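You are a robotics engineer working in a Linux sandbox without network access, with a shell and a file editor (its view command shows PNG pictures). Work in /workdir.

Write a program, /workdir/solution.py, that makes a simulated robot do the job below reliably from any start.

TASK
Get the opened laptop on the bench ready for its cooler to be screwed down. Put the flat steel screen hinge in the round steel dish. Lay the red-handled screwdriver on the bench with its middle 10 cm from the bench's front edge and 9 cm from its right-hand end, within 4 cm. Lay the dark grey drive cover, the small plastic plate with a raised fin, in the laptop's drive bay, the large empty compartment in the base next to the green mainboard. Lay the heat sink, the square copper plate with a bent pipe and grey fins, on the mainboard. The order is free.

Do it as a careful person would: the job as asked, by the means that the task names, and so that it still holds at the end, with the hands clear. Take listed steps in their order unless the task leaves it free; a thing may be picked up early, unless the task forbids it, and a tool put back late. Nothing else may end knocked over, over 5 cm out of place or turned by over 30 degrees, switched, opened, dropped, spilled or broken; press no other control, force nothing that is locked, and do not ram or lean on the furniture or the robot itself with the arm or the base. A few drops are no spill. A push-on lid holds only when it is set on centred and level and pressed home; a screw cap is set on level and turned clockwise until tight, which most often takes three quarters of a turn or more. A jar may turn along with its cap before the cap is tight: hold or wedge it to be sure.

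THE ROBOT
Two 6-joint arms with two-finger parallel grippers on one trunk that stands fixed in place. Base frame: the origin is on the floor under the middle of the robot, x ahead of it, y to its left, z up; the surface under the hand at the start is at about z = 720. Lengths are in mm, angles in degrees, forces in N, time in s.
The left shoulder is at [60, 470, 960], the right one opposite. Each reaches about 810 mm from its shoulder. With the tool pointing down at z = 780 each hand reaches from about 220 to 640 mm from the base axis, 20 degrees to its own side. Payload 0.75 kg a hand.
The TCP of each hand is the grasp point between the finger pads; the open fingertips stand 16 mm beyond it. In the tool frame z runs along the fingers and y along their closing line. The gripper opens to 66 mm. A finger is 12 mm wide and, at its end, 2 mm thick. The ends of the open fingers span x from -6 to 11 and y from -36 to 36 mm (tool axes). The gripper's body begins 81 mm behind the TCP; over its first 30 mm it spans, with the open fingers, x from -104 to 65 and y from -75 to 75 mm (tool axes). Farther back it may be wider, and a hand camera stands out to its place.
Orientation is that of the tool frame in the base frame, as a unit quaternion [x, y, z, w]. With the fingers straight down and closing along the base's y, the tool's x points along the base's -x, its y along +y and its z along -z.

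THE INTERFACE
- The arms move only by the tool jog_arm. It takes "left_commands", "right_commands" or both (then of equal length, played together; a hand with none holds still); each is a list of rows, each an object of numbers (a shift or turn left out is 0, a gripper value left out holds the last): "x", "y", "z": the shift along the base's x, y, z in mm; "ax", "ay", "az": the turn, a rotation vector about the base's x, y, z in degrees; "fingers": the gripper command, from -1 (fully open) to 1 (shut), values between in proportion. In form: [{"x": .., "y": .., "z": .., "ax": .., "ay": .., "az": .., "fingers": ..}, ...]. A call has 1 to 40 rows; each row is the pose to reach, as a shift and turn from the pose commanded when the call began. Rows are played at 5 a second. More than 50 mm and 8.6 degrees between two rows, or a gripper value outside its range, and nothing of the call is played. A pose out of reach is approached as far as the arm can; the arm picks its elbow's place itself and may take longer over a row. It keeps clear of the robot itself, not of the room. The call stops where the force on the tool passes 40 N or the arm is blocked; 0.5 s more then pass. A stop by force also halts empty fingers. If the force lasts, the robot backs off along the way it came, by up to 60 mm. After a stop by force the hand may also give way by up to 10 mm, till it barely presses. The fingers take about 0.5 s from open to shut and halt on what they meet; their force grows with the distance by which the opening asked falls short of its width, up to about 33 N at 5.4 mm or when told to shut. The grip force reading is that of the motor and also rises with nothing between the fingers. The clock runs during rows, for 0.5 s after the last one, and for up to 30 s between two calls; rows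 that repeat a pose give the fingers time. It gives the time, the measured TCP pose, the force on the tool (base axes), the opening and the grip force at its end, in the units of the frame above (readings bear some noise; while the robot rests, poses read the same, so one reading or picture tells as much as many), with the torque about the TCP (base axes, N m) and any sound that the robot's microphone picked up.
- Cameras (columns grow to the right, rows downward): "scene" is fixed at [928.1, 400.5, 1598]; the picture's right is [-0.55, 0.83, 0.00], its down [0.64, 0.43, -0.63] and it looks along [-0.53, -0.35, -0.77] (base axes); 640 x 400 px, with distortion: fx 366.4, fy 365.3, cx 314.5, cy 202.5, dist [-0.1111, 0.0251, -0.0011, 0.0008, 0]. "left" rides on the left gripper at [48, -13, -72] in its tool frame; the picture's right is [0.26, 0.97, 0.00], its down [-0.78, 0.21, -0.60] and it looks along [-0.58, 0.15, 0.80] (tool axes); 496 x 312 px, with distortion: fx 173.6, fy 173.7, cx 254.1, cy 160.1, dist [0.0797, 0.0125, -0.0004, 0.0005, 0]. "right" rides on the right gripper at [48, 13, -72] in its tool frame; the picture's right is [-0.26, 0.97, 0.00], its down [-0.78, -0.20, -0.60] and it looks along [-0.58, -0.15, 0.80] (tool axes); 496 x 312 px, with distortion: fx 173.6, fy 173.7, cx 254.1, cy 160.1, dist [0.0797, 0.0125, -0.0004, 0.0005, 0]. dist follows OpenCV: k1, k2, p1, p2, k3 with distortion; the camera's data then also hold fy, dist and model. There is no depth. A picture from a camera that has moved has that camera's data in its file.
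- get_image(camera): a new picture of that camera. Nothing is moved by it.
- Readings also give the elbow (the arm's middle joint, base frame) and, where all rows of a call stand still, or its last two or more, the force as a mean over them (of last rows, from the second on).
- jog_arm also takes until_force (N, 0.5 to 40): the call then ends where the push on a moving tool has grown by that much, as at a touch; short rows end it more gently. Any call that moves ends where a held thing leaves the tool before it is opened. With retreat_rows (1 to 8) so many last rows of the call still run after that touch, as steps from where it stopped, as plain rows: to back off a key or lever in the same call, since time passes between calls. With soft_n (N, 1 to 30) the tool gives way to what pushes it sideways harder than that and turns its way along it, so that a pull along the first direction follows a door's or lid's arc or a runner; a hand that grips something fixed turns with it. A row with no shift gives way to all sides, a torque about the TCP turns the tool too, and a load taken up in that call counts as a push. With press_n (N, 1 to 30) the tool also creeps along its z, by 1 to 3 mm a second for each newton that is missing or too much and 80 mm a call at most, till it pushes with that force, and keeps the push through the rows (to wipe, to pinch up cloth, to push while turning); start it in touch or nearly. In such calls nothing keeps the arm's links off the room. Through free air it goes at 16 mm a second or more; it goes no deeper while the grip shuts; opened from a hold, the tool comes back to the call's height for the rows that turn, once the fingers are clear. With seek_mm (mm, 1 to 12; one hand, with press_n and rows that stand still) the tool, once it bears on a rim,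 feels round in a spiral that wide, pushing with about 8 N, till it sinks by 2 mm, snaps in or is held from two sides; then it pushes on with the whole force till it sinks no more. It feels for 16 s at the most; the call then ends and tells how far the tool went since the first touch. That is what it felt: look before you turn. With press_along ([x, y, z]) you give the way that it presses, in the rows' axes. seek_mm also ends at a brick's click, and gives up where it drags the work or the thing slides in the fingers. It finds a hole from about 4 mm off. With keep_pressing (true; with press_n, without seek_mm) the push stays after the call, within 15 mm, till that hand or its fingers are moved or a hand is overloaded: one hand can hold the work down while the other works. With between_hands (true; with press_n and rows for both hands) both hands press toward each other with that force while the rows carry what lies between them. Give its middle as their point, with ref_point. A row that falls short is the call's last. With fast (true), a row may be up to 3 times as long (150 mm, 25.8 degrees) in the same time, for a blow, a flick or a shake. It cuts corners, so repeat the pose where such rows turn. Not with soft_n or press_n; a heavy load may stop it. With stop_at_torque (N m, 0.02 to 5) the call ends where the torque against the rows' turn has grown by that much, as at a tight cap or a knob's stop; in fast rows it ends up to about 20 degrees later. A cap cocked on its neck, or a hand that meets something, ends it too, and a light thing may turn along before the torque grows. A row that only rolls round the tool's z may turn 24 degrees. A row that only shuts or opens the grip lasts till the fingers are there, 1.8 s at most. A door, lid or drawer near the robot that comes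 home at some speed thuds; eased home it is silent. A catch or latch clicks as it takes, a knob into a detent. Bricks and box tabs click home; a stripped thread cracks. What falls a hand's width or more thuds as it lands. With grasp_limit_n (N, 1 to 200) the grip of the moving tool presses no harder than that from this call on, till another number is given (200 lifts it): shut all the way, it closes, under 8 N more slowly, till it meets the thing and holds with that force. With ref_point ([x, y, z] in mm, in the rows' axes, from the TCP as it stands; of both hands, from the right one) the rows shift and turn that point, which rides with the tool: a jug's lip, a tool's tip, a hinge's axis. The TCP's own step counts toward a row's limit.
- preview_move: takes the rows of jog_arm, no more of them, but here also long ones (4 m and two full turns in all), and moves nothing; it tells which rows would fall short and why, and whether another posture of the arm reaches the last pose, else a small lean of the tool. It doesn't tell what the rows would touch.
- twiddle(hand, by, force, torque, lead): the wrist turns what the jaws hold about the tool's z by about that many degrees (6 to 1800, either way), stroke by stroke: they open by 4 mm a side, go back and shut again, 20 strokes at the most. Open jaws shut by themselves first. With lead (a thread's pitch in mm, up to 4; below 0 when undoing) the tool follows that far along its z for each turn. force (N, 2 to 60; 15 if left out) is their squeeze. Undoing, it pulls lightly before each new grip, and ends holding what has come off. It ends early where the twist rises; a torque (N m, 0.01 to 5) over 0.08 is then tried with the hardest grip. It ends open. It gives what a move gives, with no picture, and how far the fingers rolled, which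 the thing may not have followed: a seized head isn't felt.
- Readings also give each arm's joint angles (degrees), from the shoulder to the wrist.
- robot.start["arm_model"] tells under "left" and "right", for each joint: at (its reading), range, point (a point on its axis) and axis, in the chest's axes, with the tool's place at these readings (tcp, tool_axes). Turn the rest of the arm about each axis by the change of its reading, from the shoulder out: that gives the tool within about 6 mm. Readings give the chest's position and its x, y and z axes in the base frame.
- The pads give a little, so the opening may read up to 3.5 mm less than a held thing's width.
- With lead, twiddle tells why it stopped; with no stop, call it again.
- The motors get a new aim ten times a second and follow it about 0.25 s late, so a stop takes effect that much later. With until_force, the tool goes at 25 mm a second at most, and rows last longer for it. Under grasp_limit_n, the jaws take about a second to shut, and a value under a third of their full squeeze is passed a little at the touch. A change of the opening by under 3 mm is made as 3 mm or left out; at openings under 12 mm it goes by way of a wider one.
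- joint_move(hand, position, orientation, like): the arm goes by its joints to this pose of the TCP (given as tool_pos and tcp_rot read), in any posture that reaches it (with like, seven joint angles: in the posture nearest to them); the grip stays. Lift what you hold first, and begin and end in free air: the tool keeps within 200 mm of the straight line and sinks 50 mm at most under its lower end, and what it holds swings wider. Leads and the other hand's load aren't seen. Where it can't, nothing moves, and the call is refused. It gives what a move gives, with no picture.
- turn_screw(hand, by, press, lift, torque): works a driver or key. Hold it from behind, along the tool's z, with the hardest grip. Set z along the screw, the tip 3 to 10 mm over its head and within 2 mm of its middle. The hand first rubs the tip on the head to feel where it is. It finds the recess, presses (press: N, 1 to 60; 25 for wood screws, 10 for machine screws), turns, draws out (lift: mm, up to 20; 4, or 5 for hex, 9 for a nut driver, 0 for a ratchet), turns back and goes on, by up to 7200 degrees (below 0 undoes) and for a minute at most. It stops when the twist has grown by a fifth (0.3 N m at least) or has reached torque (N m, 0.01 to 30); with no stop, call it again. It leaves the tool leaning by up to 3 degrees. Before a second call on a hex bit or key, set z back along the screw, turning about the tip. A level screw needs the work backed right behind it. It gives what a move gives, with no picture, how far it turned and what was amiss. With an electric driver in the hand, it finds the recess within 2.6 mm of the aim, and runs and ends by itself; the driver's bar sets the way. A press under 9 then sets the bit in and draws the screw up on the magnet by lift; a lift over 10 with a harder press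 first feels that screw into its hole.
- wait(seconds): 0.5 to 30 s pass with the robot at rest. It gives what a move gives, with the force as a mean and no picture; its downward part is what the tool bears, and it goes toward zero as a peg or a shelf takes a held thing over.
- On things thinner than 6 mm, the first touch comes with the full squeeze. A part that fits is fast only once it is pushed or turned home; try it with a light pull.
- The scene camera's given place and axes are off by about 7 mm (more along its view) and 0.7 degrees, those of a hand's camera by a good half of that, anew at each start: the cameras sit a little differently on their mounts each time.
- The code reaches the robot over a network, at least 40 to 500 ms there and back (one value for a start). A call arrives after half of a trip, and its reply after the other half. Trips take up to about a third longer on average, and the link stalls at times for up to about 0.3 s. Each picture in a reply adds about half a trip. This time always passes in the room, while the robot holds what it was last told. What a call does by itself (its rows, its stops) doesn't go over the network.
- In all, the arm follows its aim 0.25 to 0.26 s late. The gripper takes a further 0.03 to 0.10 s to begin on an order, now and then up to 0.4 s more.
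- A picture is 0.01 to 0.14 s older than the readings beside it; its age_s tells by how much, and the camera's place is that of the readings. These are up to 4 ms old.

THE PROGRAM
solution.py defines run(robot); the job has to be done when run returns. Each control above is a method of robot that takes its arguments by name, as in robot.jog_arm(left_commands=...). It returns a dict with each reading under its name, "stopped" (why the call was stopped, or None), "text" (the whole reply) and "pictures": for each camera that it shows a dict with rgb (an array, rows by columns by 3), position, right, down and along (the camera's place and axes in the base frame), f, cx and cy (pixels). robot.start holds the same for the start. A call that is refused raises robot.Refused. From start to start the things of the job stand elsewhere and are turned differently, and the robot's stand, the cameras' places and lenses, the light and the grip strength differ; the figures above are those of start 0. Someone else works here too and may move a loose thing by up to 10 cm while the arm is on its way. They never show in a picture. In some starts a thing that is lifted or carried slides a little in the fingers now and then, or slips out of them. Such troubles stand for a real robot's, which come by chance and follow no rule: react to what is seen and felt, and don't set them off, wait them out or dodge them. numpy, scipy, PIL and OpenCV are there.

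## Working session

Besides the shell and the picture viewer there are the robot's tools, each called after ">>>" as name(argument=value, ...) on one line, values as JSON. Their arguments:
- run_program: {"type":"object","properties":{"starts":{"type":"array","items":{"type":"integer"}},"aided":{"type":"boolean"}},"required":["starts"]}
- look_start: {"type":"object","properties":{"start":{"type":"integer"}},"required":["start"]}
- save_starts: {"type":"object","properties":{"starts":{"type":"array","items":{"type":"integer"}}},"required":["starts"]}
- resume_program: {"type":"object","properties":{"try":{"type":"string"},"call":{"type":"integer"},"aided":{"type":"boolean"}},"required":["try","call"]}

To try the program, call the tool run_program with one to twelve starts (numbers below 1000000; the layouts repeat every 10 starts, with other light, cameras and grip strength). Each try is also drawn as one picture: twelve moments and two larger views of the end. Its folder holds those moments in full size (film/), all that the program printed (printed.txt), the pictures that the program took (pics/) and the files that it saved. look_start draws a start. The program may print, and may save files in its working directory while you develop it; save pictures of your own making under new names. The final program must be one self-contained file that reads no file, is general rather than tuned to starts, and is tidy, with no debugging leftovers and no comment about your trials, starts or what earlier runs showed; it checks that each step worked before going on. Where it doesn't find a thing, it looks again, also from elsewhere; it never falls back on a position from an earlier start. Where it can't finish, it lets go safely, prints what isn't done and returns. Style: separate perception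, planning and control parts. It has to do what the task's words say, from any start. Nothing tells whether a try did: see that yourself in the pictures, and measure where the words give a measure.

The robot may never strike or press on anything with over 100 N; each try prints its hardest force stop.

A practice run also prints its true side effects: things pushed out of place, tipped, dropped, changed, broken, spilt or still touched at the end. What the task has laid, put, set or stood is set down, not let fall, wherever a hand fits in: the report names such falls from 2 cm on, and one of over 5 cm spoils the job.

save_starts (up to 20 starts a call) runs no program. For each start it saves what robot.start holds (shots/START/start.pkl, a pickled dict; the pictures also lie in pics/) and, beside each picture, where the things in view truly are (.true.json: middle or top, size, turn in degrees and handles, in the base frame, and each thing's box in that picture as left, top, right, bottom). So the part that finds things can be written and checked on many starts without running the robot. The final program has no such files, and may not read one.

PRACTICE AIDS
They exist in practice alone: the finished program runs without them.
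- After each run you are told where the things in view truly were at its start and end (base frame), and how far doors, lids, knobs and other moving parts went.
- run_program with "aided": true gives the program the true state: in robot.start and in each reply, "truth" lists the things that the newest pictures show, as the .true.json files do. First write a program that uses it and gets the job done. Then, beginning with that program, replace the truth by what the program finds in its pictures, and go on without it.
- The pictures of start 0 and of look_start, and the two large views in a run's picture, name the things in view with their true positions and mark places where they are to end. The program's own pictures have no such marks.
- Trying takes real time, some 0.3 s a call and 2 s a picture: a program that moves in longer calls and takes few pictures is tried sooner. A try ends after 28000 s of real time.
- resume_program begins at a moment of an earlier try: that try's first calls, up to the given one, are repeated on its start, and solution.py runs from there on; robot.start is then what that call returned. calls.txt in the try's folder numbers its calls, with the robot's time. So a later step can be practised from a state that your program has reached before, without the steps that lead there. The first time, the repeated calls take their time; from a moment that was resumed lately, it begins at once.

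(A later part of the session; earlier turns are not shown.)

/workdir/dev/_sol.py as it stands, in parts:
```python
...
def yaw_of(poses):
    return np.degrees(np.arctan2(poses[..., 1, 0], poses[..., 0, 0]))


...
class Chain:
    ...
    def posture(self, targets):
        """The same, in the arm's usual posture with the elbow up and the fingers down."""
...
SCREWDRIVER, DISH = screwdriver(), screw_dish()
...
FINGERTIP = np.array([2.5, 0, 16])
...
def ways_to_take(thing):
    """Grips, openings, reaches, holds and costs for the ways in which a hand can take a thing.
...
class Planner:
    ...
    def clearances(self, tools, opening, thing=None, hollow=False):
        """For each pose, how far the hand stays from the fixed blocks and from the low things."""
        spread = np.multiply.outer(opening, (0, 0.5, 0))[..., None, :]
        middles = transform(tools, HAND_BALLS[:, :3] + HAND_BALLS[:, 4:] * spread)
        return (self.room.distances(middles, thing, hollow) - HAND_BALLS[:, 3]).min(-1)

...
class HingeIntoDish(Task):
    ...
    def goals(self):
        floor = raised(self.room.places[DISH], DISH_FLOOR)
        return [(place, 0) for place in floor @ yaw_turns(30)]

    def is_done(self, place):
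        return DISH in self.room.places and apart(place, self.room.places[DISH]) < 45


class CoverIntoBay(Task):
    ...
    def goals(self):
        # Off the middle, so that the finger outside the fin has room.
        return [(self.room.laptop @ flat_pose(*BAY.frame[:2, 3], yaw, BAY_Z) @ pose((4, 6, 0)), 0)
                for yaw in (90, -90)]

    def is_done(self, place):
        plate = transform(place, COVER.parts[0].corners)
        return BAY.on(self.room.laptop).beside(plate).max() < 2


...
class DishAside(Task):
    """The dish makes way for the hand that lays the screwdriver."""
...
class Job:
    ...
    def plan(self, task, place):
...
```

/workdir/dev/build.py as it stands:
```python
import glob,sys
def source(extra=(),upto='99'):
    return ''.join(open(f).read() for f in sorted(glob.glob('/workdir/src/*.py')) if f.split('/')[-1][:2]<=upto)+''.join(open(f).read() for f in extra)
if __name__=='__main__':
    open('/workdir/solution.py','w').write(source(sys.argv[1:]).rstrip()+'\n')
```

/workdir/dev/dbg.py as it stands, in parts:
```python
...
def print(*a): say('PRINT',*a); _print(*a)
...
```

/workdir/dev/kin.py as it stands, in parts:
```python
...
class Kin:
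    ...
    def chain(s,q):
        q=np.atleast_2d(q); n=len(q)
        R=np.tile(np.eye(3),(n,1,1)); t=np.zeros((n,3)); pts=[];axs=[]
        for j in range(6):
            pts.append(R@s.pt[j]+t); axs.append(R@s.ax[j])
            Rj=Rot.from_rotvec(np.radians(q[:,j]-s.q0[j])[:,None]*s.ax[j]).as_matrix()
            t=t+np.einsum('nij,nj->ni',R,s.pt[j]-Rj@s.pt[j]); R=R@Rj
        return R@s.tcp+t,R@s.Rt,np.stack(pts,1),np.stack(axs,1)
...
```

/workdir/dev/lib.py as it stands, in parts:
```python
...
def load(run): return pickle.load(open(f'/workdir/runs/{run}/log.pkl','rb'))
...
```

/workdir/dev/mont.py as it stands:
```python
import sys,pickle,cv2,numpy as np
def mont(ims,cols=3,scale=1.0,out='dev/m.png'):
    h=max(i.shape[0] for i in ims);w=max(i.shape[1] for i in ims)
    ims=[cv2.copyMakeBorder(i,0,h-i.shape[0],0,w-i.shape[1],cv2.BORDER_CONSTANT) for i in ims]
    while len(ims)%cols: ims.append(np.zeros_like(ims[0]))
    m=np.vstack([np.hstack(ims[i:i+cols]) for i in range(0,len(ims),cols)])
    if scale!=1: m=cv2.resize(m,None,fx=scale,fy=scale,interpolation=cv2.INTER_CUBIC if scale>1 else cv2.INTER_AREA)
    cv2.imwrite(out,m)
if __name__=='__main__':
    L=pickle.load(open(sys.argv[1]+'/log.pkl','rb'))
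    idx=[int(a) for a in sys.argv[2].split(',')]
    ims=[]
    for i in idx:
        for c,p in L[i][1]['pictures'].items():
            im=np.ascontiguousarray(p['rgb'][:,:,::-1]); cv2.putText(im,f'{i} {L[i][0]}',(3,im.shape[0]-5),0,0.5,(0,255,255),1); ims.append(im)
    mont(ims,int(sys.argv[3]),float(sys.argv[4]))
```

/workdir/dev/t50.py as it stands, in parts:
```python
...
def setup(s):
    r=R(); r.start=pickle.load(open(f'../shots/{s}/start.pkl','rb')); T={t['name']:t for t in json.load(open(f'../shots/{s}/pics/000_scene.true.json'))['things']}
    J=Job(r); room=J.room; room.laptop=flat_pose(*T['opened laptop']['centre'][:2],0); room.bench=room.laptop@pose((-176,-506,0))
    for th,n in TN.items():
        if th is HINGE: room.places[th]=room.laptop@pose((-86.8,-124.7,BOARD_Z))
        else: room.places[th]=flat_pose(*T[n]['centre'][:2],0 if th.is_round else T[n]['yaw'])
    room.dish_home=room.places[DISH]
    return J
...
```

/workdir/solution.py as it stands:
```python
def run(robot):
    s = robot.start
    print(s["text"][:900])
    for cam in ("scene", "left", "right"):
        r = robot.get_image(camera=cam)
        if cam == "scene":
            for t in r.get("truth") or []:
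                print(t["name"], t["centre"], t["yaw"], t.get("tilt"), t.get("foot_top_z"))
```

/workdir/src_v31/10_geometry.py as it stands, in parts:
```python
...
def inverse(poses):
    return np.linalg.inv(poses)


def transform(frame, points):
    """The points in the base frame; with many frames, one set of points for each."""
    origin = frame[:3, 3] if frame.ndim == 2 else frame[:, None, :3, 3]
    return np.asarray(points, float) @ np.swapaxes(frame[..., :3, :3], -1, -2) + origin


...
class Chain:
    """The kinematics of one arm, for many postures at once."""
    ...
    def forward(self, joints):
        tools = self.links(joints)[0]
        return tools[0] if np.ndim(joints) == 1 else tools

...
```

>>> resume_program(try="032_start1006", call=208, aided=true)

```text
start 1006: the program crashed; ended at 523 s after 1 calls; force stops 0; side effects: drive hatch is still touched; picture: runs/034_start1006/film.png
truly, at the start (base frame, mm): steel screen hinge middle [415.0, -5.0, 739.0], turned -90.0 degrees; screw dish middle [379.0, -138.0, 741.0], turned 1.0 degrees; red screwdriver middle [625.0, -137.0, 729.0], turned -131.0 degrees; repair bench top [688.0, 433.0, 720.0], turned -90.0 degrees; grey drive cover middle [595.0, 478.0, 733.0], turned 111.0 degrees; laptop drive bay top [483.0, 218.0, 723.0], turned -90.0 degrees; copper heat sink middle [389.0, 477.0, 725.0], turned -77.0 degrees; green mainboard middle [474.0, 68.0, 734.0], turned -90.0 degrees; opened laptop middle [501.0, 120.0, 731.0], turned -90.0 degrees; silver fan rotor middle [582.0, 63.0, 743.0], turned to 0.0 degrees (shut 0.0, open 360.0); silver blower fan middle [588.0, 63.0, 742.0], turned -76.0 degrees; laptop screen lid middle [691.0, 119.0, 835.0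], turned to 124.0 degrees (shut 0.0, open 124.0)
truly, at the end (base frame, mm): steel screen hinge middle [380.0, -164.0, 737.0], turned -123.0 degrees; screw dish middle [378.0, -170.0, 741.0], turned -3.0 degrees; red screwdriver middle [431.0, -295.0, 728.0], turned -138.0 degrees; grey drive cover middle [478.0, 250.0, 781.0], turned 73.0 degrees; laptop drive bay top [475.0, 168.0, 723.0], turned -86.0 degrees; copper heat sink middle [482.0, 9.0, 742.0], turned 52.0 degrees; green mainboard middle [476.0, 21.0, 734.0], turned -87.0 degrees; opened laptop middle [499.0, 72.0, 731.0], turned -86.0 degrees; laptop screen lid middle [693.0, 83.0, 832.0], turned to 125.9 degrees (shut 0.0, open 124.0); silver fan rotor middle [583.0, 21.0, 743.0], turned to -0.6 degrees (shut 0.0, open 360.0); silver blower fan middle [590.0, 21.0, 742.0], turned -73.0 degrees; black laptop keyboard middle [852.0, 414.0, 735.0], turned -11.0 degrees; silver top case middle [869.0, 418.0, 727.0], turned -90.0 degrees; laptop battery middle [922.0, 261.0, 729.0], turned 1.0 degrees; long black service cover middle [931.0, 146.0, 746.0], turned -91.0 degrees
truly, parts that move: silver fan rotor turns from 0 (shut) to 360 (open) degrees: 0 at the start, -0.6 to 0 on the way, -0.6 at the end; laptop screen lid turns from 0 (shut) to 124 (open) degrees: 124 at the start, 124 to 125.9 on the way, 125.9 at the end; grey fan rotor turns from 0 (shut) to 360 (open) degrees: 0 at the start, 0 to 0 on the way, 0 at the end
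time_s: 521.6
left_tool_pos: [509.0, 255.1, 810.0]
left_tcp_rot: [0.726, -0.682, 0.062, 0.059]
left_contact_force: [-14.7, 12.2, 5.4]
left_moment: [0.29, -0.43, -0.01]
left_gripper_width: 3.9
left_gripper_force: 32.9
left_joint angles: [22.0, 36.7, 0.0, 85.0, 11.0, 54.5, 109.5]
left_elbow: [270.9, 384.9, 1165.0]
right_tool_pos: [241.4, -464.6, 1009.2]
right_tcp_rot: [-0.006, 1.0, 0.009, 0.012]
right_contact_force: [1.6, -1.0, -0.6]
right_moment: [0.01, 0.03, 0.01]
right_gripper_width: 66.0
right_gripper_force: 0.1
right_joint angles: [0.6, -34.7, 0.0, 130.7, 1.0, 82.6, -0.3]
right_elbow: [-61.8, -470.9, 1241.0]
left joints allow a turn about the tool's z of: [280.0, -60.0]
chest position: [-0.0, 0.0, 960.1]
chest axes: [[1.0, 0.0, 0.0], [0.0, 1.0, -0.0001], [0.0, 0.0001, 1.0]]
steel screen hinge [380.0, -164.0, 737.0] -123.0 0 [734.0, 741.0]
screw dish [378.0, -170.0, 741.0] -3.0 0 [720.0, 762.0]
red screwdriver [431.0, -295.0, 728.0] -138.0 30 [715.0, 741.0]
grey drive cover [478.0, 250.0, 781.0] 74.0 86 [730.0, 833.0]
Traceback (most recent call last):
  File "solution.py", line 8, in run
    print(t["name"], t["centre"], t["yaw"], t.get("tilt"), t.get("foot_top_z"))
                     ~^^^^^^^^^^
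KeyError: 'centre'
```

```bash
cd /workdir/runs; ls 033*/pics 034*/pics 033*/film; python3 - <<'EOF'
import cv2, numpy as np, glob
ims=[cv2.resize(cv2.imread(f'{r}_start1006/film.png')[600:],(1280,400)) for r in ('033','034')]
cv2.imwrite('/workdir/dev/m.png',np.vstack(ims))
EOF
```

```text
033_start1006/film:
00_0s.png
01_27s.png
02_49s.png
03_73s.png
04_105s.png
05_156s.png
06_205s.png
07_244s.png
08_307s.png
09_382s.png
10_451s.png
11_519s.png

033_start1006/pics:
247_scene.json
247_scene.png

034_start1006/pics:
249_scene.json
249_scene.png
```

View /workdir/dev/m.png

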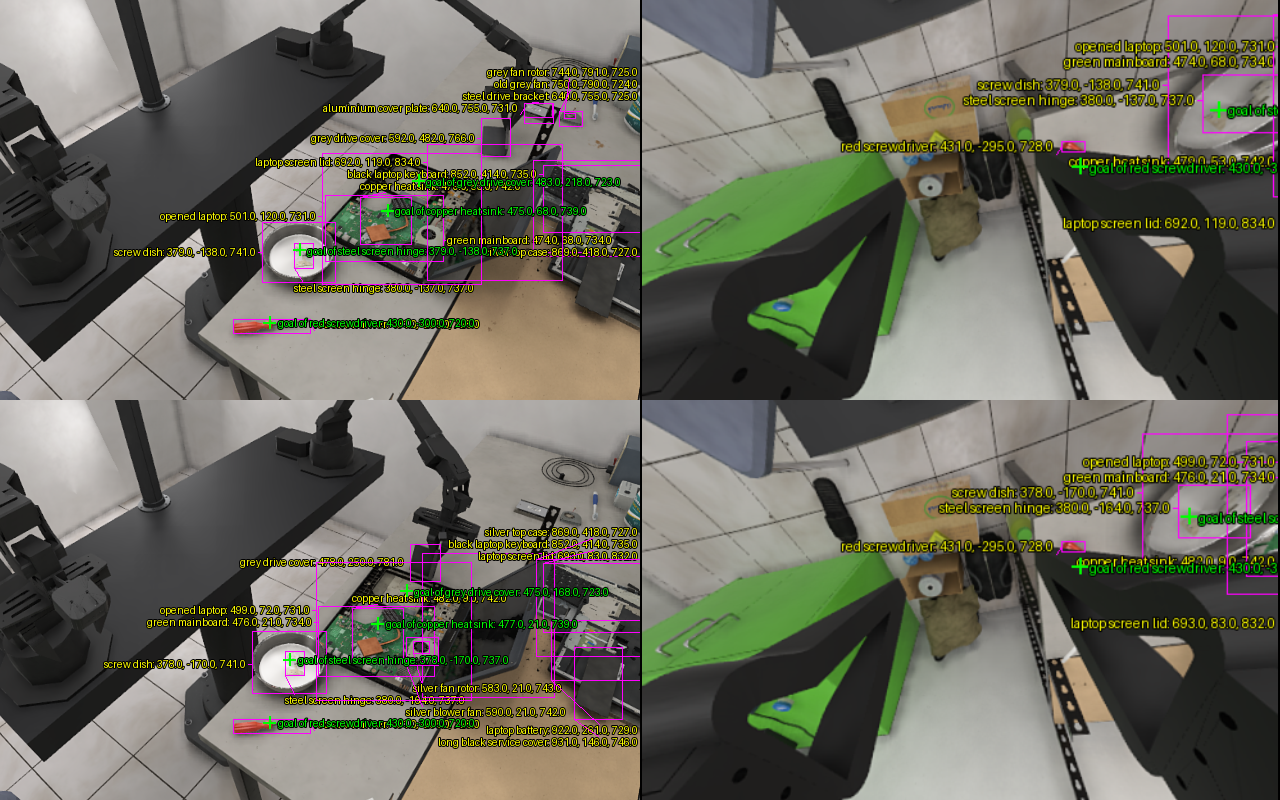

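```bash
cd /workdir; cat > dev/probe.py <<'EOF'
def run(robot):
    s = robot.start
    print({k: s[k] for k in s if k.startswith("left_")})
    r = robot.get_image(camera="left")
    for t in r.get("truth") or []:
        if "cover" in t["name"]: print(t)
EOF
cp dev/probe.py solution.py
```

```text
(no output)
```

>>> resume_program(try="032_start1006", call=207, aided=true)

```text
start 1006: the program ran to its end; ended at 519 s after 1 calls; force stops 0; side effects: drive hatch is still touched; picture: runs/035_start1006/film.png
truly, at the start (base frame, mm): steel screen hinge middle [415.0, -5.0, 739.0], turned -90.0 degrees; screw dish middle [379.0, -138.0, 741.0], turned 1.0 degrees; red screwdriver middle [625.0, -137.0, 729.0], turned -131.0 degrees; repair bench top [688.0, 433.0, 720.0], turned -90.0 degrees; grey drive cover middle [595.0, 478.0, 733.0], turned 111.0 degrees; laptop drive bay top [483.0, 218.0, 723.0], turned -90.0 degrees; copper heat sink middle [389.0, 477.0, 725.0], turned -77.0 degrees; green mainboard middle [474.0, 68.0, 734.0], turned -90.0 degrees; opened laptop middle [501.0, 120.0, 731.0], turned -90.0 degrees; silver fan rotor middle [582.0, 63.0, 743.0], turned to 0.0 degrees (shut 0.0, open 360.0); silver blower fan middle [588.0, 63.0, 742.0], turned -76.0 degrees; laptop screen lid middle [691.0, 119.0, 835.0], turned to 124.0 degrees (shut 0.0, open 124.0)
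truly, at the end (base frame, mm): steel screen hinge middle [380.0, -137.0, 737.0], turned -120.0 degrees; screw dish middle [379.0, -138.0, 741.0], turned 1.0 degrees; red screwdriver middle [431.0, -295.0, 728.0], turned -138.0 degrees; grey drive cover middle [592.0, 482.0, 766.0], turned 115.0 degrees; laptop drive bay top [483.0, 218.0, 723.0], turned -90.0 degrees; copper heat sink middle [479.0, 53.0, 742.0], turned 49.0 degrees; green mainboard middle [474.0, 68.0, 734.0], turned -90.0 degrees; aluminium cover plate middle [640.0, 755.0, 731.0], turned 0.0 degrees; steel drive bracket middle [640.0, 755.0, 725.0], turned 0.0 degrees; black laptop keyboard middle [852.0, 414.0, 735.0], turned -11.0 degrees; silver top case middle [869.0, 418.0, 727.0], turned -90.0 degrees; old grey fan middle [750.0, 790.0, 724.0], turned -80.0 degrees; grey fan rotor middle [744.0, 791.0, 725.0], turned to 0.0 degrees (shut 0.0, open 360.0); opened laptop middle [501.0, 120.0, 731.0], turned -90.0 degrees; laptop screen lid middle [692.0, 119.0, 834.0], turned to 124.4 degrees (shut 0.0, open 124.0); laptop battery middle [922.0, 261.0, 729.0], turned 1.0 degrees
truly, parts that move: silver fan rotor turns from 0 (shut) to 360 (open) degrees: 0 at the start, 0 to 0 on the way, 0 at the end; laptop screen lid turns from 0 (shut) to 124 (open) degrees: 124 at the start, 124 to 124.4 on the way, 124.4 at the end; grey fan rotor turns from 0 (shut) to 360 (open) degrees: 0 at the start, 0 to 0 on the way, 0 at the end
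{'left_tool_pos': [609.0, 515.9, 794.8], 'left_tcp_rot': [0.837, -0.539, 0.09, 0.02], 'left_contact_force': [0.2, 0.7, -8.6], 'left_moment': [0.01, -0.48, 0.05], 'left_gripper_width': 5.5, 'left_gripper_force': 32.9, 'left_joint angles': [-7.8, 46.5, 0.0, 69.6, 10.0, 57.9, 101.6], 'left_elbow': [315.9, 504.9, 1123.0]}
{'name': 'grey drive cover', 'centre': [591.0, 482.0, 766.0], 'size': [100.0, 66.0, 26.0], 'yaw': 115.0, 'tilt': 36, 'foot_top_z': [724.0, 807.0]}
{'name': 'aluminium cover plate', 'centre': [640.0, 755.0, 731.0], 'size': [104.0, 52.0, 1.0], 'yaw': 0.0, 'tilt': 0, 'foot_top_z': [731.0, 732.0]}
```

>>> resume_program(try="032_start1006", call=206, aided=true)

```text
start 1006: the program ran to its end; ended at 517 s after 1 calls; force stops 0; side effects: drive hatch is still touched; picture: runs/036_start1006/film.png
truly, at the start (base frame, mm): steel screen hinge middle [415.0, -5.0, 739.0], turned -90.0 degrees; screw dish middle [379.0, -138.0, 741.0], turned 1.0 degrees; red screwdriver middle [625.0, -137.0, 729.0], turned -131.0 degrees; repair bench top [688.0, 433.0, 720.0], turned -90.0 degrees; grey drive cover middle [595.0, 478.0, 733.0], turned 111.0 degrees; laptop drive bay top [483.0, 218.0, 723.0], turned -90.0 degrees; copper heat sink middle [389.0, 477.0, 725.0], turned -77.0 degrees; green mainboard middle [474.0, 68.0, 734.0], turned -90.0 degrees; opened laptop middle [501.0, 120.0, 731.0], turned -90.0 degrees; silver fan rotor middle [582.0, 63.0, 743.0], turned to 0.0 degrees (shut 0.0, open 360.0); silver blower fan middle [588.0, 63.0, 742.0], turned -76.0 degrees; laptop screen lid middle [691.0, 119.0, 835.0], turned to 124.0 degrees (shut 0.0, open 124.0)
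truly, at the end (base frame, mm): steel screen hinge middle [380.0, -137.0, 737.0], turned -120.0 degrees; screw dish middle [379.0, -138.0, 741.0], turned 1.0 degrees; red screwdriver middle [431.0, -295.0, 728.0], turned -138.0 degrees; grey drive cover middle [594.0, 476.0, 733.0], turned 112.0 degrees; laptop drive bay top [483.0, 218.0, 723.0], turned -90.0 degrees; copper heat sink middle [479.0, 53.0, 742.0], turned 49.0 degrees; green mainboard middle [474.0, 68.0, 734.0], turned -90.0 degrees; aluminium cover plate middle [640.0, 755.0, 731.0], turned 0.0 degrees; steel drive bracket middle [640.0, 755.0, 725.0], turned 0.0 degrees; black laptop keyboard middle [852.0, 414.0, 735.0], turned -11.0 degrees; silver top case middle [869.0, 418.0, 727.0], turned -90.0 degrees; old grey fan middle [750.0, 790.0, 724.0], turned -80.0 degrees; grey fan rotor middle [744.0, 791.0, 725.0], turned to 0.0 degrees (shut 0.0, open 360.0); grey fan plug middle [751.0, 863.0, 722.0], turned -82.0 degrees; opened laptop middle [501.0, 120.0, 731.0], turned -90.0 degrees; laptop battery middle [922.0, 261.0, 729.0], turned 1.0 degrees
truly, parts that move: silver fan rotor turns from 0 (shut) to 360 (open) degrees: 0 at the start, 0 to 0 on the way, 0 at the end; laptop screen lid turns from 0 (shut) to 124 (open) degrees: 124 at the start, 124 to 124.4 on the way, 124.4 at the end; grey fan rotor turns from 0 (shut) to 360 (open) degrees: 0 at the start, 0 to 0 on the way, 0 at the end
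{'left_tool_pos': [611.1, 515.7, 751.4], 'left_tcp_rot': [0.838, -0.538, 0.095, 0.016], 'left_contact_force': [10.2, 1.6, 0.7], 'left_mean force': [6.4, 0.67, 0.04], 'left_moment': [-0.02, 0.42, -0.11], 'left_gripper_width': 5.5, 'left_gripper_force': 33.1, 'left_joint angles': [-7.8, 51.0, 0.0, 70.1, 10.9, 52.2, 100.6], 'left_elbow': [328.2, 507.0, 1102.0]}
{'name': 'grey drive cover', 'centre': [594.0, 476.0, 733.0], 'size': [100.0, 66.0, 26.0], 'yaw': 112.0, 'tilt': 1, 'foot_top_z': [720.0, 747.0]}
{'name': 'aluminium cover plate', 'centre': [640.0, 755.0, 731.0], 'size': [104.0, 52.0, 1.0], 'yaw': 0.0, 'tilt': 0, 'foot_top_z': [731.0, 732.0]}
```

```bash
cd /workdir/runs; cp ../dev/final_v31.py ../solution.py; python3 - <<'EOF'
import cv2, numpy as np, glob
ims=[cv2.resize(cv2.imread(glob.glob(f'{r}_start1006/pics/*_left.png')[0]),None,fx=1.5,fy=1.5) for r in ('036','035')]
cv2.imwrite('/workdir/dev/m.png',np.hstack(ims))
EOF
grep -h "plan drive cover" 0{26,29,30,31}*/dbg.txt | cut -c1-110 | sed 's/^\[[0-9]*\] //' | sort | uniq -c | head -50
```

```text
      1 plan drive cover left w8.5 cost 23.1 lean 0 roll 0 goal [-12.  94.   3.] y-90 t0
      1 plan drive cover left w8.5 cost 23.5 lean 0 roll 0 goal [-12.  94.   3.] y-90 t0
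      1 plan drive cover left w8.5 cost 23.6 lean 0 roll 0 goal [-12.  94.   3.] y-90 t0
      1 plan drive cover left w8.5 cost 23.8 lean 0 roll 0 goal [-12.  94.   3.] y-90 t0
      2 plan drive cover left w8.5 cost 24.2 lean 8 roll 0 goal [-12.  94.   3.] y-90 t0
      1 plan drive cover left w8.5 cost 24.3 lean 0 roll 0 goal [-24. 102.   3.] y90 t0
      2 plan drive cover left w8.5 cost 24.4 lean 0 roll 0 goal [-12.  94.   3.] y-90 t0
      1 plan drive cover left w8.5 cost 24.4 lean 0 roll 0 goal [-24. 102.   3.] y90 t0
      1 plan drive cover left w8.5 cost 24.5 lean 0 roll 0 goal [-12.  94.   3.] y-90 t0
      1 plan drive cover left w8.5 cost 24.9 lean 0 roll 0 goal [-12.  94.   3.] y-90 t0
      1 plan drive cover left w8.5 cost 25.1 lean -8 roll 0 goal [-12.  94.   3.] y-90 t0
      1 plan drive cover left w8.5 cost 25.1 lean 0 roll 0 goal [-12.  94.   3.] y-90 t0
      2 plan drive cover left w8.5 cost 25.2 lean 8 roll 0 goal [-24. 102.   3.] y90 t0
      1 plan drive cover left w8.5 cost 25.3 lean 0 roll 0 goal [-24. 102.   3.] y90 t0
      2 plan drive cover left w8.5 cost 25.5 lean 0 roll 0 goal [-12.  94.   3.] y-90 t0
      1 plan drive cover left w8.5 cost 25.6 lean 0 roll 0 goal [-12.  94.   3.] y-90 t0
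      1 plan drive cover left w8.5 cost 26.0 lean -8 roll 0 goal [-12.  94.   3.] y-90 t0
      1 plan drive cover left w8.5 cost 26.4 lean -8 roll 0 goal [-12.  94.   3.] y-90 t0
      1 plan drive cover left w8.5 cost 26.6 lean -8 roll 0 goal [-12.  94.   3.] y-90 t0
      1 plan drive cover left w8.5 cost 27.6 lean -16 roll 0 goal [-24. 102.   3.] y90 t0
      1 plan drive cover left w8.5 cost 27.7 lean 8 roll -5 goal [-24. 102.   3.] y90 t0
      2 plan drive cover left w8.5 cost 30.4 lean 8 roll 5 goal [-24. 102.   3.] y90 t0
      1 plan drive cover left w8.5 cost 30.7 lean 8 roll 5 goal [-24. 102.   3.] y90 t0
      1 plan drive cover left w8.5 cost 30.9 lean 8 roll 0 goal [-24. 102.   3.] y90 t0
      1 plan drive cover left w8.5 cost 33.4 lean 8 roll -5 goal [-24. 102.   3.] y90 t0
      1 plan drive cover left w8.5 cost 33.9 lean 8 roll -5 goal [-24. 102.   3.] y90 t0
      1 plan drive cover left w8.5 cost 34.7 lean -16 roll 0 goal [-24. 102.   3.] y90 t0
      1 plan drive cover left w8.5 cost 35.0 lean 8 roll -5 goal [-24. 102.   3.] y90 t0
      1 plan drive cover left w8.5 cost 35.8 lean -16 roll -5 goal [-24. 102.   3.] y90 t0
      1 plan drive cover left w8.5 cost 36.1 lean -16 roll -5 goal [-24. 102.   3.] y90 t0
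      1 plan drive cover left w8.5 cost 36.9 lean 8 roll -5 goal [-24. 102.   3.] y90 t0
```

View /workdir/dev/m.png

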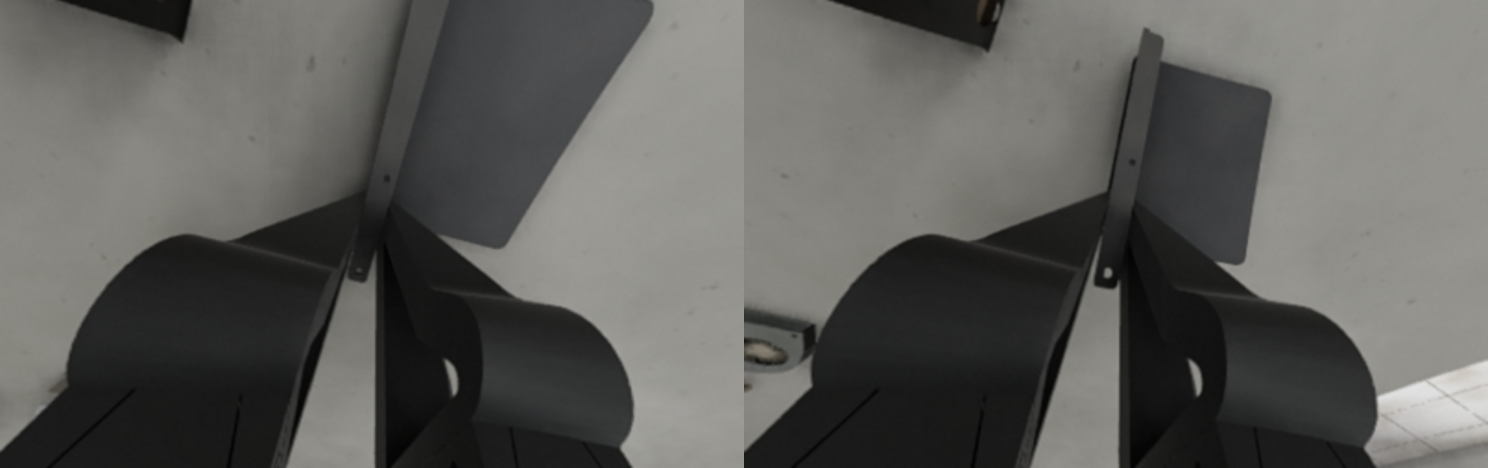

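```bash
cd /workdir/dev; cat > t108.py <<'EOF'
# where on the fin the cover was gripped in the logged runs
from lib import *
for f in sorted(glob.glob('/workdir/runs/0[23][0169]*/log.pkl')):
    if f.split('/')[3][:3] not in ('026','029','030','031'): continue
    LOG,EV=pickle.load(open(f,'rb'))
    ch=Chain(LOG[0]['arm_model']['left'],LOG[0]['chest position'])
    for i,d in enumerate(LOG):
        if 'left_gripper_width' in d and 3<d['left_gripper_width']<8 and 'state' in d and 'drive cover' in d['state']['places']:
            s=d['state']; q=np.array(d['left_joint angles'])[Chain.MOVING]+s['errors']['left'][:6]
            tip=transform(inverse(s['places']['drive cover'])@ch.forward(q),FINGERTIP)
            if abs(tip[1]+28)<10: print(f.split('/')[3],tip.round(),d['left_gripper_width'],[e.get('left_gripper_width') for e in LOG[i+1:i+5]]); break
EOF
python3 t108.py; cat t50.py
```

```text
026_start123 [ -4. -30.  14.] 5.7 [5.7, 5.7, 5.7, 5.7]
026_start124 [ -2. -29.  13.] 5.8 [5.8, 5.8, 5.8, 5.8]
026_start132 [ -5. -28.  14.] 5.7 [5.7, 5.7, 5.4, 5.4]
026_start135 [ -1. -28.  14.] 5.7 [5.7, 5.7, 5.7, 5.7]
026_start136 [ 22. -28.  13.] 7.2 [8.4, 0.0, 27.0, 27.0]
026_start137 [ -5. -26.  14.] 4.8 [4.8, 4.8, 4.8, 4.8]
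026_start141 [ -3. -28.  13.] 5.8 [5.8, 5.8, 5.8, 5.8]
026_start148 [ -1. -31.  12.] 5.1 [5.1, 5.1, 5.1, 5.1]
029_start150 [ -4. -27.  12.] 6.9 [6.9, 6.9, 6.9, 6.9]
029_start151 [ -3. -30.  12.] 5.8 [5.8, 5.8, 5.6, 5.6]
029_start152 [ 23. -32.  13.] 5.6 [5.6, 5.6, 5.6, 5.6]
029_start153 [ -6. -29.  15.] 5.7 [5.7, 5.7, 5.7, 5.7]
029_start154 [ -4. -31.  10.] 4.7 [4.3, 4.3, 4.3, 4.3]
029_start155 [ -3. -29.  12.] 5.8 [5.8, 5.8, 5.8, 5.8]
029_start156 [ 21. -26.  14.] 6.8 [6.8, 6.8, 6.8, 6.8]
029_start157 [  2. -28.  10.] 4.3 [4.3, 4.3, 4.3, 4.3]
029_start158 [ -1. -31.  13.] 5.5 [5.5, 5.5, 5.5, 5.5]
029_start159 [ -6. -29.  13.] 5.9 [5.9, 5.9, 5.9, 5.9]
030_start151 [ -3. -28.  13.] 6.8 [6.8, 6.8, 6.8, 6.8]
030_start152 [ -6. -28.  14.] 5.6 [5.6, 5.6, 5.6, 5.6]
030_start153 [ -4. -29.  15.] 5.7 [5.7, 5.7, 5.7, 5.7]
030_start157 [ -2. -30.  10.] 4.8 [4.8, 4.6, 4.6, 4.6]
030_start160 [ -1. -32.  12.] 6.8 [6.8, 6.8, 6.8, 6.8]
030_start164 [ -4. -31.  11.] 5.4 [5.4, 5.1, 5.1, 5.1]
031_start165 [ -1. -29.  11.] 5.4 [5.4, 5.4, 5.4, 5.4]
031_start166 [ 20. -28.  12.] 6.3 [6.3, 6.3, 6.3, 6.3]
031_start167 [ -4. -27.  12.] 4.8 [4.8, 4.8, 4.8, 4.8]
031_start168 [ -4. -29.  11.] 5.0 [5.0, 5.0, 5.0, 5.0]
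031_start169 [ -4. -28.  12.] 5.9 [5.9, 5.5, 5.5, 5.5]
031_start170 [ -4. -28.  13.] 7.1 [7.1, 7.1, 7.1, 7.1]
031_start171 [ -1. -31.  11.] 5.5 [5.7, 5.7, 5.7, 5.7]
031_start172 [ -0. -30.  12.] 4.8 [4.8, 4.8, 4.8, 4.8]
031_start173 [ -4. -25.  11.] 5.4 [5.4, 5.4, 5.4, 5.4]
031_start174 [ -3. -31.  12.] 5.6 [5.6, 5.6, 5.6, 5.6]
from lib import *
TN={HINGE:'steel screen hinge',COVER:'grey drive cover',SINK:'copper heat sink',SCREWDRIVER:'red screwdriver',DISH:'screw dish'}
class R: pass
def setup(s):
    r=R(); r.start=pickle.load(open(f'../shots/{s}/start.pkl','rb')); T={t['name']:t for t in json.load(open(f'../shots/{s}/pics/000_scene.true.json'))['things']}
    J=Job(r); room=J.room; room.laptop=flat_pose(*T['opened laptop']['centre'][:2],0); room.bench=room.laptop@pose((-176,-506,0))
    for th,n in TN.items():
        if th is HINGE: room.places[th]=room.laptop@pose((-86.8,-124.7,BOARD_Z))
        else: room.places[th]=flat_pose(*T[n]['centre'][:2],0 if th.is_round else T[n]['yaw'])
    room.dish_home=room.places[DISH]
    return J
if __name__=='__main__':
  for s in range(10):
    J=setup(s); room=J.room; out=f'{s}'; t0=time.time()
    q={h:J.arms[h].joints for h in HANDS}
    for h in HANDS:
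        P=J.planners[h]
        for point,distance,yaw,lean in J.BOARD_VIEWS[:6]:
            e=P.view(q[h],transform(room.laptop,[(*point,BOARD_Z)]),distance,yaw=yaw,lean=lean); P.route(q[h],e,66); q[h]=e
    for kind in (DishAside,ScrewdriverToCorner,DishAtHome,HingeIntoDish):
        task=kind(room); th=task.thing; place=room.places[th]
        if task.is_done(place): continue
        try: p=J.plan(task,place)
        except Trouble as e: out+=f'\n   {e}'; continue
        P=J.planners[p.hand]; ch=P.chain
        v=P.view(q[p.hand],transform(place,th.corners),210); r0=P.route(q[p.hand],v,66)
        a=ch.posture(raised(place@p.reach,HOVER))[0][0]; r1=P.route(v,a,66); b=ch.posture(raised(p.goal@p.hold,HOVER))[0][0]
        load=transform(inverse(p.hold),th.block.corners)
        r2=P.route(a,b,20,p); q[p.hand]=b
        c=[P.clearances(x[None],w,th,True).min() for x,w in((place@p.reach,p.opening),(p.goal@p.hold,p.grip.loose))]
        g=inverse(room.laptop)@p.goal
        out+=f'\n   {th.name[:6]:6} {p.hand[0]} c{p.cost:5.1f} lean{np.degrees(np.arcsin(-p.reach[2,0])):4.0f} roll{np.degrees(np.arcsin(p.reach[2,1])):4.0f} clr {c[0]:4.0f}{c[1]:4.0f} goal {g[:2,3].round()} {yaw_of(g):.0f} rows {len(r0)} {len(r1)} {len(r2)} zmax {ch.forward(r2)[:,2,3].max()-720:.0f} rclr {P.clearance_on_way(ch.forward(r2),20,p):.0f} g{th.grips.index(p.grip)}'
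        if th is SCREWDRIVER: out+=f' off {apart(p.goal,screwdriver_spot(room)):.0f}'
        if th is DISH: out+=f' off {apart(p.goal,room.dish_home):.0f}'
        room.places[th]=p.goal
        if not task.is_done(p.goal): out+=' NOT DONE'
    print(out,f'{time.time()-t0:.0f}s')
```

```bash
cd /workdir/dev; cat > t109.py <<'EOF'
from t50 import *
import _sol
for s in range(10):
    J=setup(s); room=J.room
    for kind in (CoverIntoBay,SinkOntoBoard,ScrewdriverToCorner):
        task=kind(room); th=task.thing; place=room.places[th]; out=f'{s} {th.name[:6]}'; G=th.grips
        if kind is ScrewdriverToCorner and not DishAside(room).is_done(room.places[DISH]): room.places[DISH]=DishAside(room).goals()[0][0]
        for g in G:
            th.grips=(g,); ways_to_take.cache_clear()
            try:
                p=J.plan(task,place); P=J.planners[p.hand]
                c=[P.clearances(x[None],w,th,True).min() for x,w in((place@p.reach,p.opening),(p.goal@p.hold,p.grip.loose))]
                q=P.chain.posture(place@p.reach)[0][0]
                out+=f' | c{p.cost:3.0f} l{np.degrees(np.arcsin(-p.reach[2,0])):3.0f} r{np.degrees(np.arcsin(p.reach[2,1])):3.0f} tw{yaw_of(p.reach@inverse(p.hold)):3.0f} clr{c[0]:3.0f}{c[1]:3.0f} el{q[2]:3.0f}'
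            except Trouble: out+=' | -'
        th.grips=G; print(out)
EOF
python3 t109.py | sort -k2,2 -s
```

```text
0 drive  | c 26 l -8 r  0 tw  0 clr 22  1 el 88 | c 37 l-16 r  5 tw  0 clr 22  1 el 93 | c 30 l  0 r  0 tw -0 clr 24  1 el 87
1 drive  | c 25 l -8 r  0 tw  0 clr 25  1 el 88 | c 33 l -8 r  5 tw  0 clr 23  1 el 91 | c 30 l  0 r  0 tw -0 clr 26  1 el 87
2 drive  | c 30 l  8 r  5 tw -0 clr 18  1 el109 | c 38 l-16 r -5 tw -0 clr 40  1 el110 | c 31 l  8 r  0 tw  0 clr 30  1 el115
3 drive  | c 35 l  8 r -5 tw -0 clr 10  1 el 52 | c 48 l  0 r-14 tw -0 clr 16  2 el 67 | c 47 l  0 r  5 tw -0 clr 16  1 el 41
4 drive  | c 23 l  0 r  0 tw -0 clr 52  1 el 81 | c 29 l  0 r  0 tw  0 clr 67  1 el 84 | c 29 l  0 r  0 tw -0 clr 33  1 el 78
5 drive  | c 27 l  8 r -5 tw -0 clr 22  1 el 84 | c 42 l 16 r -5 tw -0 clr 16  1 el 84 | c 31 l  0 r  0 tw -0 clr 20  1 el 83
6 drive  | c 37 l-26 r -5 tw  0 clr 19  0 el 72 | c 55 l 16 r -5 tw-30 clr 17  1 el 60 | c 35 l-16 r  0 tw  0 clr 21  1 el 65
7 drive  | c 26 l  0 r  0 tw  0 clr 24  1 el 64 | c 36 l-16 r  0 tw  0 clr 22  1 el 72 | c 32 l  8 r  0 tw  0 clr 19  1 el 76
8 drive  | c 25 l  0 r  0 tw -0 clr 77  1 el108 | c 32 l  0 r  0 tw  0 clr 89  1 el102 | c 31 l  0 r  0 tw -0 clr 66  1 el113
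9 drive  | c 24 l  8 r  0 tw  0 clr 26  1 el 92 | c 29 l  0 r  0 tw  0 clr 29  1 el 92 | c 34 l  0 r -5 tw  0 clr 19  1 el 75
0 heat s | c  7 l  8 r  0 tw -0 clr 42 26 el101 | - | c 34 l -8 r-14 tw -0 clr 57 49 el106
1 heat s | c  6 l  8 r  5 tw  0 clr 91 27 el128 | - | c 37 l  0 r 14 tw  0 clr 57 51 el122
2 heat s | c  4 l  0 r  0 tw  0 clr 85 24 el134 | c 36 l-16 r  0 tw  0 clr 34 22 el129 | c 20 l -8 r -5 tw -0 clr 50 49 el130
3 heat s | c 10 l 16 r  0 tw -0 clr 26 26 el 87 | - | -
4 heat s | c  6 l  8 r  0 tw -0 clr103 26 el116 | - | c 32 l -8 r-14 tw -0 clr 92 49 el116
5 heat s | c  5 l  8 r  0 tw -0 clr 49 26 el102 | - | c 31 l  0 r-14 tw -0 clr 29 53 el109
6 heat s | c  9 l  8 r -5 tw  0 clr 77 27 el111 | - | c 33 l  0 r 14 tw  0 clr109 51 el120
7 heat s | c  9 l 16 r  0 tw -0 clr 57 26 el100 | - | -
8 heat s | c 59 l -8 r 14 tw  0 clr  0 23 el120 | c 33 l -8 r  0 tw  0 clr 53 22 el123 | c 20 l  0 r  5 tw  0 clr 51 53 el118
9 heat s | c  9 l -8 r  5 tw  0 clr 75 23 el125 | c 20 l -8 r  0 tw  0 clr102 22 el128 | c 19 l  0 r  0 tw -0 clr105 54 el128
0 screwd | c 13 l  0 r  0 tw -0 clr 42 19 el 59 | c 21 l  0 r  0 tw -0 clr 38 32 el 68 | c 32 l  8 r -5 tw -0 clr 29 17 el 59 | c 59 l 16 r  0 tw -0 clr 32 14 el 56
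1 screwd | c 21 l  0 r 14 tw  0 clr 45 20 el 60 | c 29 l  0 r 14 tw  0 clr 56 26 el 56 | c 35 l  0 r  5 tw  0 clr 29 15 el 51 | c 51 l  0 r  5 tw  0 clr 28 19 el 58
2 screwd | c 11 l -8 r 14 tw  0 clr 23 14 el 65 | c 18 l  0 r  5 tw  0 clr 28 15 el 49 | c 31 l-16 r 14 tw -0 clr 37 13 el 64 | c 49 l -8 r 14 tw  0 clr 27 12 el 64
3 screwd | c  7 l 16 r  0 tw -0 clr 17 67 el 57 | c 11 l  8 r  5 tw -0 clr 26 82 el 56 | c 29 l-26 r  0 tw  0 clr 20 17 el 62 | c 63 l 38 r  5 tw -0 clr 17 30 el 62
4 screwd | c  2 l  0 r  5 tw  0 clr 53 19 el 59 | c 11 l  0 r  5 tw  0 clr 45 40 el 56 | c 17 l  0 r  0 tw -0 clr 46 28 el 55 | c 38 l  0 r  0 tw  0 clr 59 40 el 60
5 screwd | c  7 l-16 r  5 tw  0 clr 59 91 el 56 | c 13 l -8 r  5 tw  0 clr 59 93 el 54 | c 26 l-16 r 14 tw -0 clr 44 75 el 57 | c 55 l-25 r 14 tw -0 clr 45 47 el 55
6 screwd | c  6 l 16 r -5 tw -0 clr 65100 el 56 | c 12 l -8 r  5 tw  0 clr 64 99 el 55 | c 27 l-26 r  0 tw  0 clr 72 91 el 58 | c 60 l-38 r  5 tw -0 clr 54 61 el 60
7 screwd | c 22 l-16 r 14 tw -0 clr 26 21 el 59 | c 33 l 16 r-14 tw -0 clr 35 15 el 50 | c 29 l -8 r 14 tw -0 clr 23 14 el 60 | c 43 l  8 r  0 tw  0 clr 34 17 el 54
8 screwd | c  7 l  0 r 14 tw  0 clr 57 18 el 58 | c 15 l  0 r 14 tw  0 clr 66 31 el 55 | c 24 l -8 r 14 tw  0 clr 49 21 el 58 | c 40 l  0 r  5 tw  0 clr 32 19 el 53
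9 screwd | c  6 l  8 r  5 tw -0 clr 53 32 el 53 | c 13 l  8 r  5 tw -0 clr 39 47 el 59 | c 24 l  8 r 14 tw -0 clr 73 16 el 55 | c 57 l-16 r-14 tw  0 clr 47 13 el 53
```

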